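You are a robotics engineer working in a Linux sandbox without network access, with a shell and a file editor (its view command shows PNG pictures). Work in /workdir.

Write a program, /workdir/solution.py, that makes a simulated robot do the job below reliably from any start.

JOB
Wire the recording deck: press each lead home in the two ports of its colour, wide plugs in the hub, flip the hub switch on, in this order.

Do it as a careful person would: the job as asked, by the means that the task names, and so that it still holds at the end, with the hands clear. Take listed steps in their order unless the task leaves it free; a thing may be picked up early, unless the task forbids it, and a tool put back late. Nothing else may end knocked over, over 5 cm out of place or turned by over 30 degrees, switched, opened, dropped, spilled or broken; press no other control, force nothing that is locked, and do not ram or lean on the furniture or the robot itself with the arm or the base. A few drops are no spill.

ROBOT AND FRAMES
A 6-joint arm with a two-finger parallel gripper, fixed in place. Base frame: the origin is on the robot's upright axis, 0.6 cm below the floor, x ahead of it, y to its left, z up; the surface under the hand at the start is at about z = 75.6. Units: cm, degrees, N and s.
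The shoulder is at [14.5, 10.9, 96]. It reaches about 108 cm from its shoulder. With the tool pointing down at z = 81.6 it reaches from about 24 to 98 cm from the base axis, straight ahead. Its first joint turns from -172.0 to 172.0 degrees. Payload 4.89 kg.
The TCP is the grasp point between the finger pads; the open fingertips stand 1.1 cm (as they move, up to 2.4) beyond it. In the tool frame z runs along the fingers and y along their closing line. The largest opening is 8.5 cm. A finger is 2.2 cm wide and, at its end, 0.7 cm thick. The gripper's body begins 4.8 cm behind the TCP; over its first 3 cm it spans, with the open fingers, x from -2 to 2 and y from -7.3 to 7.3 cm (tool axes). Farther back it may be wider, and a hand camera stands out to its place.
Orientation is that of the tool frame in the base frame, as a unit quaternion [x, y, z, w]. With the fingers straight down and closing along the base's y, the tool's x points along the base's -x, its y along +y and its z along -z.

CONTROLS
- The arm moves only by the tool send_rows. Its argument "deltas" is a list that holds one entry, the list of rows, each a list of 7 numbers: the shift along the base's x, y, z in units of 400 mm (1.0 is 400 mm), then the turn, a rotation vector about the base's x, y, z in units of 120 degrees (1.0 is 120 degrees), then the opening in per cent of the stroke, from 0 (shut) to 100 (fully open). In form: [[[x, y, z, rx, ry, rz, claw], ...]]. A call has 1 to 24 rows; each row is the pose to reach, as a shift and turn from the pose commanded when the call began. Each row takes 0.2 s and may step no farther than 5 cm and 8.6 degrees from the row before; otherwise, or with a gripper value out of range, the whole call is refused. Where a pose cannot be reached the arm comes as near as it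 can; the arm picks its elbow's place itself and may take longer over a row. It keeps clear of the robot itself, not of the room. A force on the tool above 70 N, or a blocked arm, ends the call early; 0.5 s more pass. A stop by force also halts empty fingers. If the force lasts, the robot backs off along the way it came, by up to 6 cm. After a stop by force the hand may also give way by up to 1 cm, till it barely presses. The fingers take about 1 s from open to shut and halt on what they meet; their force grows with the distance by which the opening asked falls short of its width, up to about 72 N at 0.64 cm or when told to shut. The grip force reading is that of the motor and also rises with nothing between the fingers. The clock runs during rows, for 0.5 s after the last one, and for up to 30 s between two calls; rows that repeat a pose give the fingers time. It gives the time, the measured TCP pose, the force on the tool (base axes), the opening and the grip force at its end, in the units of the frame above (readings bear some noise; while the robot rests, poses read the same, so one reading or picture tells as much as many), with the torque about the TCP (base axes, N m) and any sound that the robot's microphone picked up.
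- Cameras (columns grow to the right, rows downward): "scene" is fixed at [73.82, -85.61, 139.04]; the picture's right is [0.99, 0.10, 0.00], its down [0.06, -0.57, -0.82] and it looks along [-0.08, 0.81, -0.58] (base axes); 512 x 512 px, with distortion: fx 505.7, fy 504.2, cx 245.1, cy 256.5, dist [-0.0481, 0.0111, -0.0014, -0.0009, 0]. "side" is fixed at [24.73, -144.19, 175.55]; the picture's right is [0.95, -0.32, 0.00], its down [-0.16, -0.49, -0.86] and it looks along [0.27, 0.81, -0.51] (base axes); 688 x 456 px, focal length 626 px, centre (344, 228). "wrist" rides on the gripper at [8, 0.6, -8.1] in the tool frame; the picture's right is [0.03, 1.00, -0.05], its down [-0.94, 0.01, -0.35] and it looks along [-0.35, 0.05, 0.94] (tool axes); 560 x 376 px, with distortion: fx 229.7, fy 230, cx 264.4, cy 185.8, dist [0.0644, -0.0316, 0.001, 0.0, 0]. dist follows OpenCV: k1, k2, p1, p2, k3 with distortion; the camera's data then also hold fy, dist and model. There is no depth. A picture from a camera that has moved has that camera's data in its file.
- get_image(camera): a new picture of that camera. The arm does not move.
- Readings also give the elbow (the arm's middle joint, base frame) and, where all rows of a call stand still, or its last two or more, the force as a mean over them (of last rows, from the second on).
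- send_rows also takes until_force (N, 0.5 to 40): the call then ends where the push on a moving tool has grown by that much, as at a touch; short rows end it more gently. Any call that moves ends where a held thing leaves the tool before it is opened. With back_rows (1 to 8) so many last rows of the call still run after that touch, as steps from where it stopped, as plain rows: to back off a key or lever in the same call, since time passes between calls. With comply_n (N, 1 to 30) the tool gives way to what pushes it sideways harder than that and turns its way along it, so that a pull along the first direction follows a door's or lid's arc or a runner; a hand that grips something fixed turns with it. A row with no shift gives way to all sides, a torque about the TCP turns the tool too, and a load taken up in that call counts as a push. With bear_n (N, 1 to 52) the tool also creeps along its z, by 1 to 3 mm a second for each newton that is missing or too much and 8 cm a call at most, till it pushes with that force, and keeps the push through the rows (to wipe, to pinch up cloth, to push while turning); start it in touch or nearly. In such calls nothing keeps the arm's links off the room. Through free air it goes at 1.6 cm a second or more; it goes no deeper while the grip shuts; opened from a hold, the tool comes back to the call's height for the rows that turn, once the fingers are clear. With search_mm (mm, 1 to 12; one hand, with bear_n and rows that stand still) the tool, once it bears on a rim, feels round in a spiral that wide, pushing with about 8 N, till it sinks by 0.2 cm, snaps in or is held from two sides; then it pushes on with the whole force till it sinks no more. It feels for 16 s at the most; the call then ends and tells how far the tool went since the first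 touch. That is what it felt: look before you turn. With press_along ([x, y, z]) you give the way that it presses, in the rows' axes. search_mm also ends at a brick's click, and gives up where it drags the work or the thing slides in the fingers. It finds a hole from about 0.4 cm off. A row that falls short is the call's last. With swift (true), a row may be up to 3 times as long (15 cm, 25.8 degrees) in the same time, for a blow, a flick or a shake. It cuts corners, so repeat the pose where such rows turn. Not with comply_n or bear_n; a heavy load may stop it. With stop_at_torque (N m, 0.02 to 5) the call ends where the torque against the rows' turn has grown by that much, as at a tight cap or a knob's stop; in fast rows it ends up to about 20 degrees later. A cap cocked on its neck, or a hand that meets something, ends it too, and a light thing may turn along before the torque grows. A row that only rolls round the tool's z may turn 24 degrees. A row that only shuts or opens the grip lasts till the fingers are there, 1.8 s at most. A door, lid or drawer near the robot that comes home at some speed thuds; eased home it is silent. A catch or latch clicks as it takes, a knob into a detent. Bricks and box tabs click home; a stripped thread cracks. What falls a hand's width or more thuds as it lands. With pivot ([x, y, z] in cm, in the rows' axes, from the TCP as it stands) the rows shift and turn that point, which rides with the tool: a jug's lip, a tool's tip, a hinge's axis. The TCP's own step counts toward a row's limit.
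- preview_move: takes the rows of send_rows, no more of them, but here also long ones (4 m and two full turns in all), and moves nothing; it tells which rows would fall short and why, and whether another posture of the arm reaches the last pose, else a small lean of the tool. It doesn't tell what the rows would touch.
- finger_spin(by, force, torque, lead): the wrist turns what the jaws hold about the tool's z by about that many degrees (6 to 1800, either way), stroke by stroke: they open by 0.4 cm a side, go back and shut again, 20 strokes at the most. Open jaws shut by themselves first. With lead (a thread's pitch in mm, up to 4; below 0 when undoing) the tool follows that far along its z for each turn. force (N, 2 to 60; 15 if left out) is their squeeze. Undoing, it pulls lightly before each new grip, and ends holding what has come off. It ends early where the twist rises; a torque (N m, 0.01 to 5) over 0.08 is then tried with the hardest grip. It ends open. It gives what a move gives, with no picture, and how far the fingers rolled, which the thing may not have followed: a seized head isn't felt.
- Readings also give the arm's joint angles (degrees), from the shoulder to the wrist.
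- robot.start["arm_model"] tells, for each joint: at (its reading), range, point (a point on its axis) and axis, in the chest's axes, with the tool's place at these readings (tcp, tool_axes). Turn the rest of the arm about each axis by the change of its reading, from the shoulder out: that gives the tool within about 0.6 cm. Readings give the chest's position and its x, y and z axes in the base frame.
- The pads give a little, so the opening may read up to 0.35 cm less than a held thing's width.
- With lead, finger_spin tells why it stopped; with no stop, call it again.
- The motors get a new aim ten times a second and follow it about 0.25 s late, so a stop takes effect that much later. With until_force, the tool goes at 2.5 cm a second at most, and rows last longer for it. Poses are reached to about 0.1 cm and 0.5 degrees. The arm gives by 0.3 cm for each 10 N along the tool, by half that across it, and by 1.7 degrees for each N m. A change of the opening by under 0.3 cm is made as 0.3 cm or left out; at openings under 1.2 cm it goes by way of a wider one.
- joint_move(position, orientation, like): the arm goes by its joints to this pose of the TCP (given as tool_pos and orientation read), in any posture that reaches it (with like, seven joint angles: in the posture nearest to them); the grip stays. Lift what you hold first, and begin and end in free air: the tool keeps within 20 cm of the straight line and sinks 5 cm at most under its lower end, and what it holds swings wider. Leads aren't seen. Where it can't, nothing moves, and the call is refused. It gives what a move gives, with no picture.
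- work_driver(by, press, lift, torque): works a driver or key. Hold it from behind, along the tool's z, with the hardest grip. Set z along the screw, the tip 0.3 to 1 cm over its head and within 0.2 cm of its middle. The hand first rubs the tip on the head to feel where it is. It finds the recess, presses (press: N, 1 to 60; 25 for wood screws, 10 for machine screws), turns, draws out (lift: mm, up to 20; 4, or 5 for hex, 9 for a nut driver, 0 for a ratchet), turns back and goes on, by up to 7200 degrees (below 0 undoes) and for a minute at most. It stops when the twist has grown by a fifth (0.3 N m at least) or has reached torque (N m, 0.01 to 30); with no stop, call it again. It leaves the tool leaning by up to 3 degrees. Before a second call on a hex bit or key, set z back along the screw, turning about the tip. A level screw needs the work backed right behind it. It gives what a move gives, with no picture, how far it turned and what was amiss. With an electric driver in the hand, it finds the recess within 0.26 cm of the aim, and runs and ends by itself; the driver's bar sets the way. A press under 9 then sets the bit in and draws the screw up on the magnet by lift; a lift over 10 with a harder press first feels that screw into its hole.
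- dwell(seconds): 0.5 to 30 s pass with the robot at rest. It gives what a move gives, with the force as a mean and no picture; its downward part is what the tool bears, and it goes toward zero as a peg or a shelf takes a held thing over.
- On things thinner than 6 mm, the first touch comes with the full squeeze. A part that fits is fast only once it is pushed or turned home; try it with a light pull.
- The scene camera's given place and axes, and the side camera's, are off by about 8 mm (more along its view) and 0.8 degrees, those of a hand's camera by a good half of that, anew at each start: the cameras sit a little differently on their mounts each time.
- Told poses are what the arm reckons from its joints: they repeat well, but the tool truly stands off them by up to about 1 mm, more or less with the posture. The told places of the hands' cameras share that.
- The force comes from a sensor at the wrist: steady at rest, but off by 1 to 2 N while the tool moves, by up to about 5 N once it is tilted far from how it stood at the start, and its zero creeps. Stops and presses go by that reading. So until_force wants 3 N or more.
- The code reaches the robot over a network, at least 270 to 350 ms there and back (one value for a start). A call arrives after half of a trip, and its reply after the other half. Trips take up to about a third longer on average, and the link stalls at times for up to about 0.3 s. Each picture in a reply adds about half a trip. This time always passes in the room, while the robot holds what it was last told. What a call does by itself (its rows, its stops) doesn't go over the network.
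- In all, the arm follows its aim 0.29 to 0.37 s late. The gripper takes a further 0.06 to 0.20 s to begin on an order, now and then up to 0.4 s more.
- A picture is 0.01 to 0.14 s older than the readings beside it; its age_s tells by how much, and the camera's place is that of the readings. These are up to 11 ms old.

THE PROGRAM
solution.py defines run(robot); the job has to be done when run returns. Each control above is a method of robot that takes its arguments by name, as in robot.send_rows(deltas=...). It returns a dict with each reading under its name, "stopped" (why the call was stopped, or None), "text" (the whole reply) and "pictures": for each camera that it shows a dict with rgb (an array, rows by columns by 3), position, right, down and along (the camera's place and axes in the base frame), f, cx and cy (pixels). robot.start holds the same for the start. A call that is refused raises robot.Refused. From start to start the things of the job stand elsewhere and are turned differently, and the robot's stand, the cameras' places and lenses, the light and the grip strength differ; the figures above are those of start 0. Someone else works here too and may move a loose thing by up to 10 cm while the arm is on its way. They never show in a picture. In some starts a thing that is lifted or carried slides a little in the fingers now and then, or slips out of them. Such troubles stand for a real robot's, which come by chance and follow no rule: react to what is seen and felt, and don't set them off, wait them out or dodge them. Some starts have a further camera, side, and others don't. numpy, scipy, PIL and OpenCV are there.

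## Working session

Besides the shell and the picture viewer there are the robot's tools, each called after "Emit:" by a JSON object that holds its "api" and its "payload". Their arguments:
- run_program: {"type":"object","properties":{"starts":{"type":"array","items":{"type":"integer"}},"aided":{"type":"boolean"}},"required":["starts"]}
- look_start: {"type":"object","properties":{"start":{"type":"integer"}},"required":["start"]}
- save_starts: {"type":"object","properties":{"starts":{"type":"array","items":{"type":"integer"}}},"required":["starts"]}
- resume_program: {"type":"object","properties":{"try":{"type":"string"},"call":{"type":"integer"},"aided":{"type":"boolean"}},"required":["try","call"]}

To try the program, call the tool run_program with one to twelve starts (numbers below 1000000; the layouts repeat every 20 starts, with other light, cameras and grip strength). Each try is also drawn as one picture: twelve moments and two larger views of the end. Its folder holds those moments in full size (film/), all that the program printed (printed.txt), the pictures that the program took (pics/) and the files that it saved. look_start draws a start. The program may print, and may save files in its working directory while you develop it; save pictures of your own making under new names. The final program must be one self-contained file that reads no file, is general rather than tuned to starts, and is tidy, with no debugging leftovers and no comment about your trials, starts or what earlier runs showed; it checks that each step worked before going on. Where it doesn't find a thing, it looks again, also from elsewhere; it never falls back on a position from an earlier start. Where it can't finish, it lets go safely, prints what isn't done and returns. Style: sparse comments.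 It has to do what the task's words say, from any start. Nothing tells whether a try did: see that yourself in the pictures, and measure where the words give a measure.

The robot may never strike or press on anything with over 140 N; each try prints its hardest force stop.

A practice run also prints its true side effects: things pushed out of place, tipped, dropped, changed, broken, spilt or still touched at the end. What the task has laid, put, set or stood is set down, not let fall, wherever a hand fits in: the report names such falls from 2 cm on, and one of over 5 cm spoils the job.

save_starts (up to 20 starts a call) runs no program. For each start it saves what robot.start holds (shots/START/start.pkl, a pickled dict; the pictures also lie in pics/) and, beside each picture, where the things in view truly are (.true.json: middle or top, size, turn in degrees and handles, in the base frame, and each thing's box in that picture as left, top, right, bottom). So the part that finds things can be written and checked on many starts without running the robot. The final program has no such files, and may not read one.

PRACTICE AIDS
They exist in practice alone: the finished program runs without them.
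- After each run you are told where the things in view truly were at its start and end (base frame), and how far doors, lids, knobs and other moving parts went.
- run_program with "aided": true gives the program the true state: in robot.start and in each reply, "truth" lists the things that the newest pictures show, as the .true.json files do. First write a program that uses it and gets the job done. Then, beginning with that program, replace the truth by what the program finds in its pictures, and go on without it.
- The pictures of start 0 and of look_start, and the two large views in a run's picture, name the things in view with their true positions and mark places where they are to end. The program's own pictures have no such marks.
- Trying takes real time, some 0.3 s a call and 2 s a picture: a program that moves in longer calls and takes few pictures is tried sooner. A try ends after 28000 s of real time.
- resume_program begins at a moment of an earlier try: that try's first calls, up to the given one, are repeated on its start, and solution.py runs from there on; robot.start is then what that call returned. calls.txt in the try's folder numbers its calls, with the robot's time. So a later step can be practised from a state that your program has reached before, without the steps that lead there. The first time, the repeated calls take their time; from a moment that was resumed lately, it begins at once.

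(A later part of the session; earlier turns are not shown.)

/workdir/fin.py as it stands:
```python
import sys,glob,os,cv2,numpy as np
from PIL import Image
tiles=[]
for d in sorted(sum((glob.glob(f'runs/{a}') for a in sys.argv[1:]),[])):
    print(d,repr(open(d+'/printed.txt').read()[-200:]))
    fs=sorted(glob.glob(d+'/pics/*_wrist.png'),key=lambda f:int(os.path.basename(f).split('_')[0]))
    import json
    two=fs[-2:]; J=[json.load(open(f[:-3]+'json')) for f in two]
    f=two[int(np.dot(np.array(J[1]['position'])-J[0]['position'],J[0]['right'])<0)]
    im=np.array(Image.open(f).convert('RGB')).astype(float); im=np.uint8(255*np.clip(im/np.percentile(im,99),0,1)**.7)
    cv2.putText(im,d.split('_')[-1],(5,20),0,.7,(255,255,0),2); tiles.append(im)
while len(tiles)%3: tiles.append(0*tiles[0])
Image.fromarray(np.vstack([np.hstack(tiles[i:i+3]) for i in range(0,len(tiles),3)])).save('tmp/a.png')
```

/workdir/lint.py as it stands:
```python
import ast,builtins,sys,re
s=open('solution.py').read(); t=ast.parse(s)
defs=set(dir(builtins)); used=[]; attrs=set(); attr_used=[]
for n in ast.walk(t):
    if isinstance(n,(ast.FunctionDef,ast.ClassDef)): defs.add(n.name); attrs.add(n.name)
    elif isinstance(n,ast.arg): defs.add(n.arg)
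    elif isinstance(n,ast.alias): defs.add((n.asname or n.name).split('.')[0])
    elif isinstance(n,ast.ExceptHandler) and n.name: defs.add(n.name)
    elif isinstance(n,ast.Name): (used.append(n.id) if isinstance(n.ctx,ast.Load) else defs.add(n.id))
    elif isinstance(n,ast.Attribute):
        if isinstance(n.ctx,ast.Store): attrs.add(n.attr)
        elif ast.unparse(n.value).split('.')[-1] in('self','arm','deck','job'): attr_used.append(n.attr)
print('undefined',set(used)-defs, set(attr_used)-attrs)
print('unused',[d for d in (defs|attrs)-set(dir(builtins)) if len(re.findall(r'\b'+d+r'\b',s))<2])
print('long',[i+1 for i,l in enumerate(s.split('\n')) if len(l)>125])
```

View /workdir/tmp/a.png

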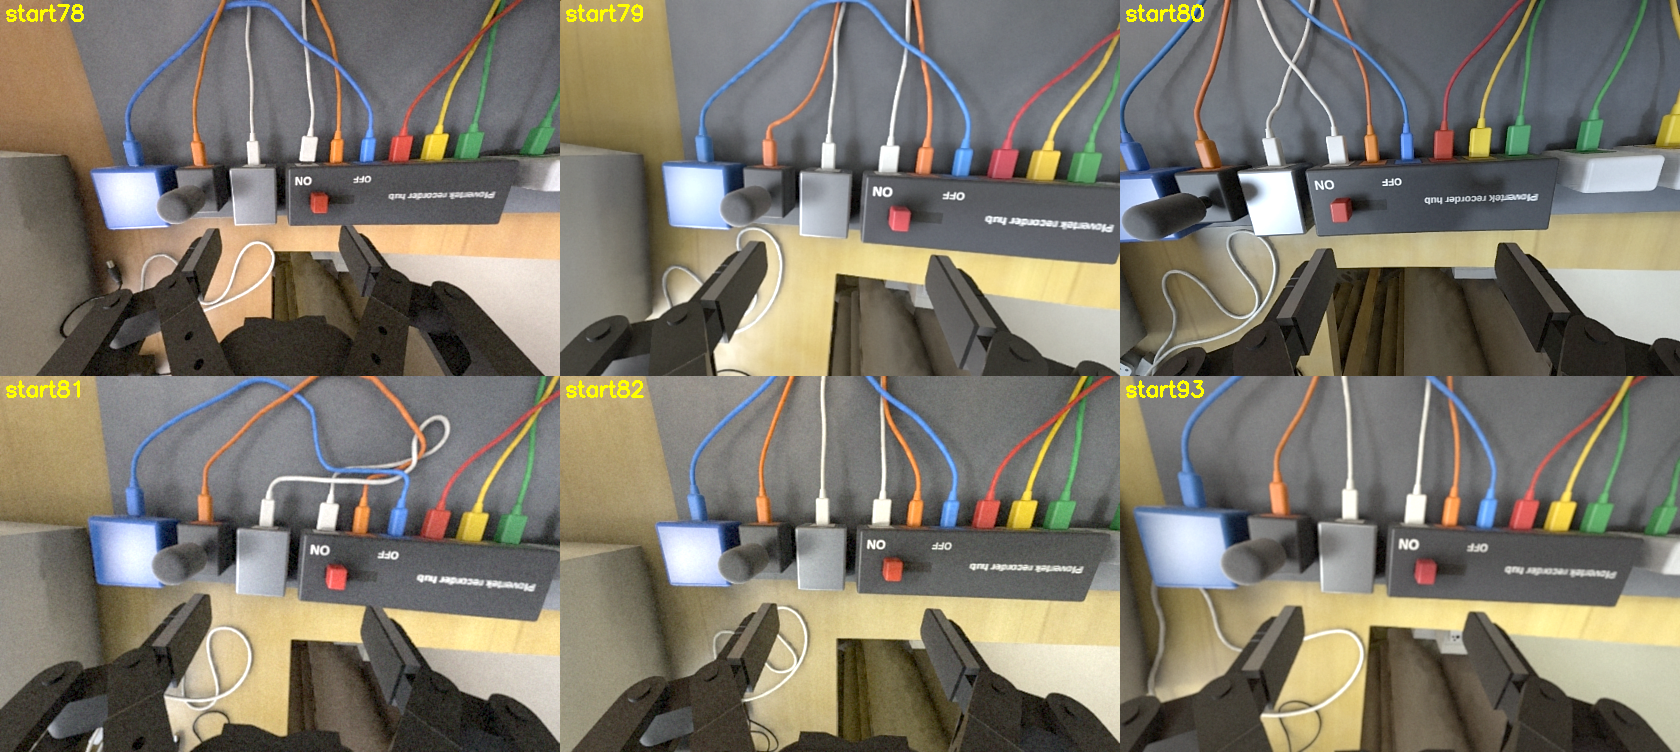

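Emit:
{"api": "run_program", "payload": {"starts": [83,84,85,86]}}

```text
start 83: the program ran to its end; ended at 1839 s after 862 calls; force stops 0; side effects: none; picture: runs/065_start83/film.png
truly, at the start (base frame, cm): red lead middle [41.6, 45.8, 75.5]; wide red plug middle [47.0, 55.7, 75.7], turned -45.0 degrees; narrow red plug middle [49.9, 52.7, 75.7], turned -43.0 degrees; yellow lead middle [19.1, 74.0, 75.4]; wide yellow plug middle [29.5, 78.1, 75.7], turned -113.0 degrees; narrow yellow plug middle [29.8, 70.9, 75.7], turned -99.0 degrees; green lead middle [57.6, 30.7, 75.5]; wide green plug middle [57.5, 40.4, 75.7], turned -38.0 degrees; narrow green plug middle [66.0, 40.3, 75.7], turned -14.0 degrees; white lead middle [36.2, 54.3, 75.7]; wide white plug middle [44.7, 62.8, 75.8], turned -17.0 degrees; narrow white plug middle [42.4, 59.9, 75.7], turned -35.0 degrees; orange lead middle [47.5, 40.2, 75.5]; round orange plug middle [53.4, 50.8, 75.8], turned -38.0 degrees; round orange plug middle [58.4, 43.8, 75.8], turned -65.0 degrees; blue lead middle [30.4, 62.2, 75.5]
truly, at the end (base frame, cm): red lead middle [33.0, 65.2, 77.1]; wide red plug middle [48.0, 61.5, 77.7], turned 132.0 degrees; narrow red plug middle [30.5, 80.5, 77.6], turned 133.0 degrees; yellow lead middle [31.8, 64.5, 76.6]; wide yellow plug middle [45.7, 64.0, 77.6], turned 132.0 degrees; narrow yellow plug middle [34.9, 75.6, 77.6], turned 133.0 degrees; green lead middle [34.3, 60.7, 76.3]; wide green plug middle [43.4, 66.5, 77.6], turned 133.0 degrees; narrow green plug middle [39.1, 70.9, 77.6], turned 128.0 degrees; white lead middle [48.3, 45.4, 76.2]; wide white plug middle [54.9, 54.0, 77.6], turned -48.0 degrees; narrow white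 plug middle [58.9, 49.4, 77.6], turned -48.0 degrees; orange lead middle [50.3, 43.9, 76.3]; round orange plug middle [52.8, 56.6, 77.7], turned -47.0 degrees; round orange plug middle [63.2, 45.3, 77.7], turned -48.0 degrees; blue lead middle [52.5, 43.7, 76.7]

start 84: the program ran to its end; ended at 1650 s after 817 calls; force stops 0; side effects: none; picture: runs/065_start84/film.png
truly, at the start (base frame, cm): red lead middle [60.5, 23.1, 77.1]; wide red plug middle [67.6, 33.0, 77.4], turned -44.0 degrees; narrow red plug middle [72.4, 20.9, 77.4], turned -92.0 degrees; yellow lead middle [51.8, 52.3, 77.1]; wide yellow plug middle [63.2, 55.3, 77.4], turned -77.0 degrees; narrow yellow plug middle [61.7, 52.1, 77.4], turned -73.0 degrees; green lead middle [60.6, 9.2, 77.4]; wide green plug middle [71.6, 6.8, 77.4], turned -120.0 degrees; narrow green plug middle [68.8, 1.6, 77.4], turned -124.0 degrees; white lead middle [55.9, 34.0, 77.1]; wide white plug middle [63.5, 38.6, 77.4], turned -88.0 degrees; narrow white plug middle [68.3, 36.1, 77.4], turned -76.0 degrees; orange lead middle [60.1, 11.5, 77.2]; round orange plug middle [69.4, 14.7, 77.5], turned -84.0 degrees; round orange plug middle [72.2, 13.5, 77.5], turned -75.0 degrees; blue lead middle [53.1, 45.6, 77.2]
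truly, at the end (base frame, cm): red lead middle [60.9, 41.7, 78.8]; wide red plug middle [72.4, 31.4, 79.3], turned 103.0 degrees; narrow red plug middle [66.0, 56.3, 79.3], turned 106.0 degrees; yellow lead middle [59.7, 39.7, 78.2]; wide yellow plug middle [71.6, 34.7, 79.3], turned 104.0 degrees; narrow yellow plug middle [67.6, 50.0, 79.3], turned 105.0 degrees; green lead middle [60.0, 41.0, 77.9]; wide green plug middle [70.7, 38.0, 79.3], turned -76.0 degrees; narrow green plug middle [69.1, 43.8, 79.3], turned -76.0 degrees; white lead middle [65.1, 16.0, 77.9]; wide white plug middle [74.9, 21.5, 79.3], turned -76.0 degrees; narrow white plug middle [76.3, 15.6, 79.3], turned -76.0 degrees; orange lead middle [65.9, 15.6, 78.0]; round orange plug middle [74.3, 24.8, 79.3], turned -76.0 degrees; round orange plug middle [78.1, 9.9, 79.3], turned -76.0 degrees; blue lead middle [68.0, 13.3, 78.4]

start 85: the program ran to its end; ended at 2758 s after 1336 calls; force stops 0; side effects: none; picture: runs/065_start85/film.png
truly, at the start (base frame, cm): red lead middle [59.5, -4.1, 75.8]; wide red plug middle [69.8, 0.9, 76.0], turned -78.0 degrees; narrow red plug middle [70.3, -3.7, 76.0], turned -73.0 degrees; yellow lead middle [60.4, 27.6, 75.8]; wide yellow plug middle [71.9, 26.7, 76.0], turned -99.0 degrees; narrow yellow plug middle [70.0, 24.4, 76.0], turned -91.0 degrees; green lead middle [59.3, -27.1, 75.8]; wide green plug middle [66.6, -20.8, 76.0], turned -72.0 degrees; narrow green plug middle [72.3, -26.5, 76.0], turned -76.0 degrees; white lead middle [62.6, 10.6, 75.8]; wide white plug middle [72.7, 4.5, 76.0], turned -137.0 degrees; narrow white plug middle [69.8, 4.3, 76.0], turned -105.0 degrees; orange lead middle [55.3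, -10.5, 75.8]; round orange plug middle [66.6, -11.9, 76.1], turned -119.0 degrees; round orange plug middle [64.7, -16.1, 76.1], turned -130.0 degrees; blue lead middle [62.3, 19.6, 75.8]
truly, at the end (base frame, cm): red lead middle [65.5, 14.4, 77.4]; wide red plug middle [73.7, 1.6, 77.9], turned 83.0 degrees; narrow red plug middle [74.5, 27.1, 78.0], turned 91.0 degrees; yellow lead middle [63.9, 13.1, 77.0]; wide yellow plug middle [73.9, 4.8, 77.9], turned 86.0 degrees; narrow yellow plug middle [74.3, 20.6, 77.9], turned 93.0 degrees; green lead middle [63.4, 11.8, 76.7]; wide green plug middle [74.0, 8.3, 77.9], turned 86.0 degrees; narrow green plug middle [74.1, 14.3, 77.9], turned 85.0 degrees; white lead middle [62.6, -11.9, 76.5]; wide white plug middle [73.5, -8.8, 77.9], turned -92.0 degrees; narrow white plug middle [73.2, -14.9, 77.9], turned -89.0 degrees; orange lead middle [63.0, -13.2, 76.8]; round orange plug middle [73.9, -5.4, 78.0], turned -92.0 degrees; round orange plug middle [73.2, -20.8, 78.0], turned -92.0 degrees; blue lead middle [64.6, -14.4, 77.0]

start 86: the program ran to its end; ended at 1872 s after 926 calls; force stops 0; side effects: none; picture: runs/065_start86/film.png
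truly, at the start (base frame, cm): red lead middle [58.8, 16.9, 76.8]; wide red plug middle [68.0, 24.8, 77.0], turned -29.0 degrees; narrow red plug middle [65.1, 22.5, 76.9], turned -36.0 degrees; yellow lead middle [51.5, 46.9, 76.9]; wide yellow plug middle [61.3, 53.1, 76.9], turned -51.0 degrees; narrow yellow plug middle [58.9, 53.0, 76.9], turned -41.0 degrees; green lead middle [55.6, 1.2, 76.7]; wide green plug middle [66.9, 1.8, 76.9], turned -96.0 degrees; narrow green plug middle [65.4, -2.0, 76.9], turned -111.0 degrees; white lead middle [53.3, 33.9, 76.7]; wide white plug middle [62.7, 35.2, 76.9], turned -124.0 degrees; narrow white plug middle [64.9, 31.2, 76.9], turned -96.0 degrees; orange lead middle [56.1, 9.3, 76.8]; round orange plug middle [64.9, 13.4, 77.0], turned -92.0 degrees; round orange plug middle [68.9, 7.1, 77.0], turned -97.0 degrees; blue lead middle [52.4, 41.9, 76.7]
truly, at the end (base frame, cm): red lead middle [57.5, 37.4, 78.2]; wide red plug middle [68.4, 26.9, 78.8], turned 100.0 degrees; narrow red plug middle [63.3, 52.0, 78.8], turned 107.0 degrees; yellow lead middle [62.8, 41.1, 78.3]; wide yellow plug middle [67.8, 30.2, 78.8], turned -79.0 degrees; narrow yellow plug middle [64.6, 45.8, 78.9], turned 102.0 degrees; green lead middle [55.9, 36.5, 77.7]; wide green plug middle [67.1, 33.6, 78.8], turned 101.0 degrees; narrow green plug middle [65.8, 39.4, 78.8], turned 101.0 degrees; white lead middle [60.6, 11.2, 77.4]; wide white plug middle [70.4, 16.9, 78.8], turned -79.0 degrees; narrow white plug middle [71.5, 11.0, 78.8], turned -79.0 degrees; orange lead middle [61.1, 11.6, 77.6]; round orange plug middle [70.0, 20.2, 78.8], turned -79.0 degrees; round orange plug middle [73.0, 5.1, 78.8], turned -79.0 degrees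; blue lead middle [63.1, 9.3, 77.9]
```

```bash
cd /workdir && python fin.py '065_*' && cmp solution.py runs/065_start86/solution.py && cmp solution.py runs/064_start78/solution.py && echo same && python lint.py && grep -nE "open\(['\"]|pickle|note\(|DEV|truth" solution.py; echo checked
```

```text
runs/065_start83 ''
runs/065_start84 ''
runs/065_start85 ''
runs/065_start86 ''
same
undefined set() set()
unused ['__call__', 'run', '__mul__']
long []
checked
```

View /workdir/tmp/a.png

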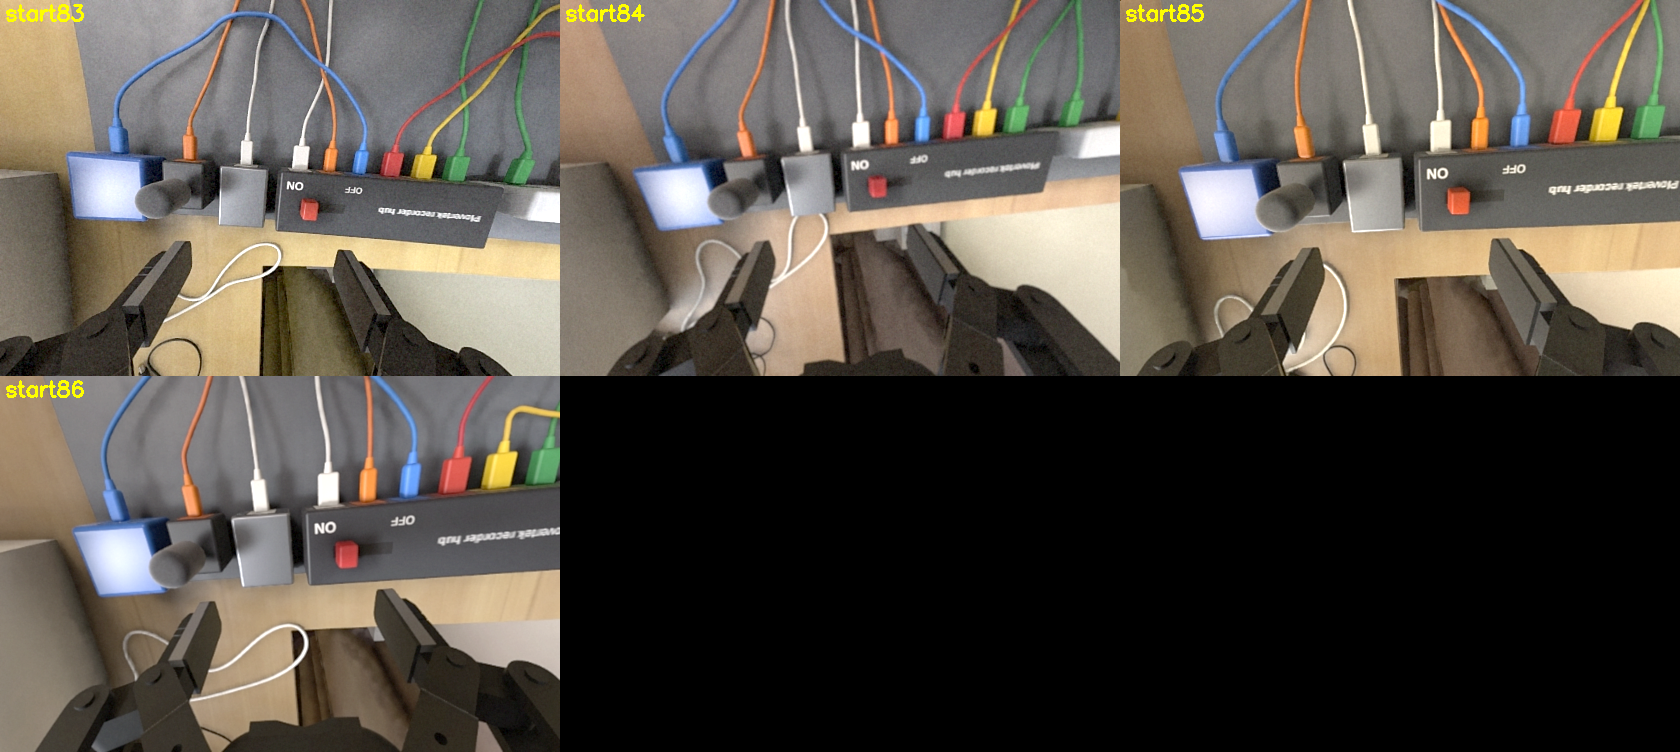

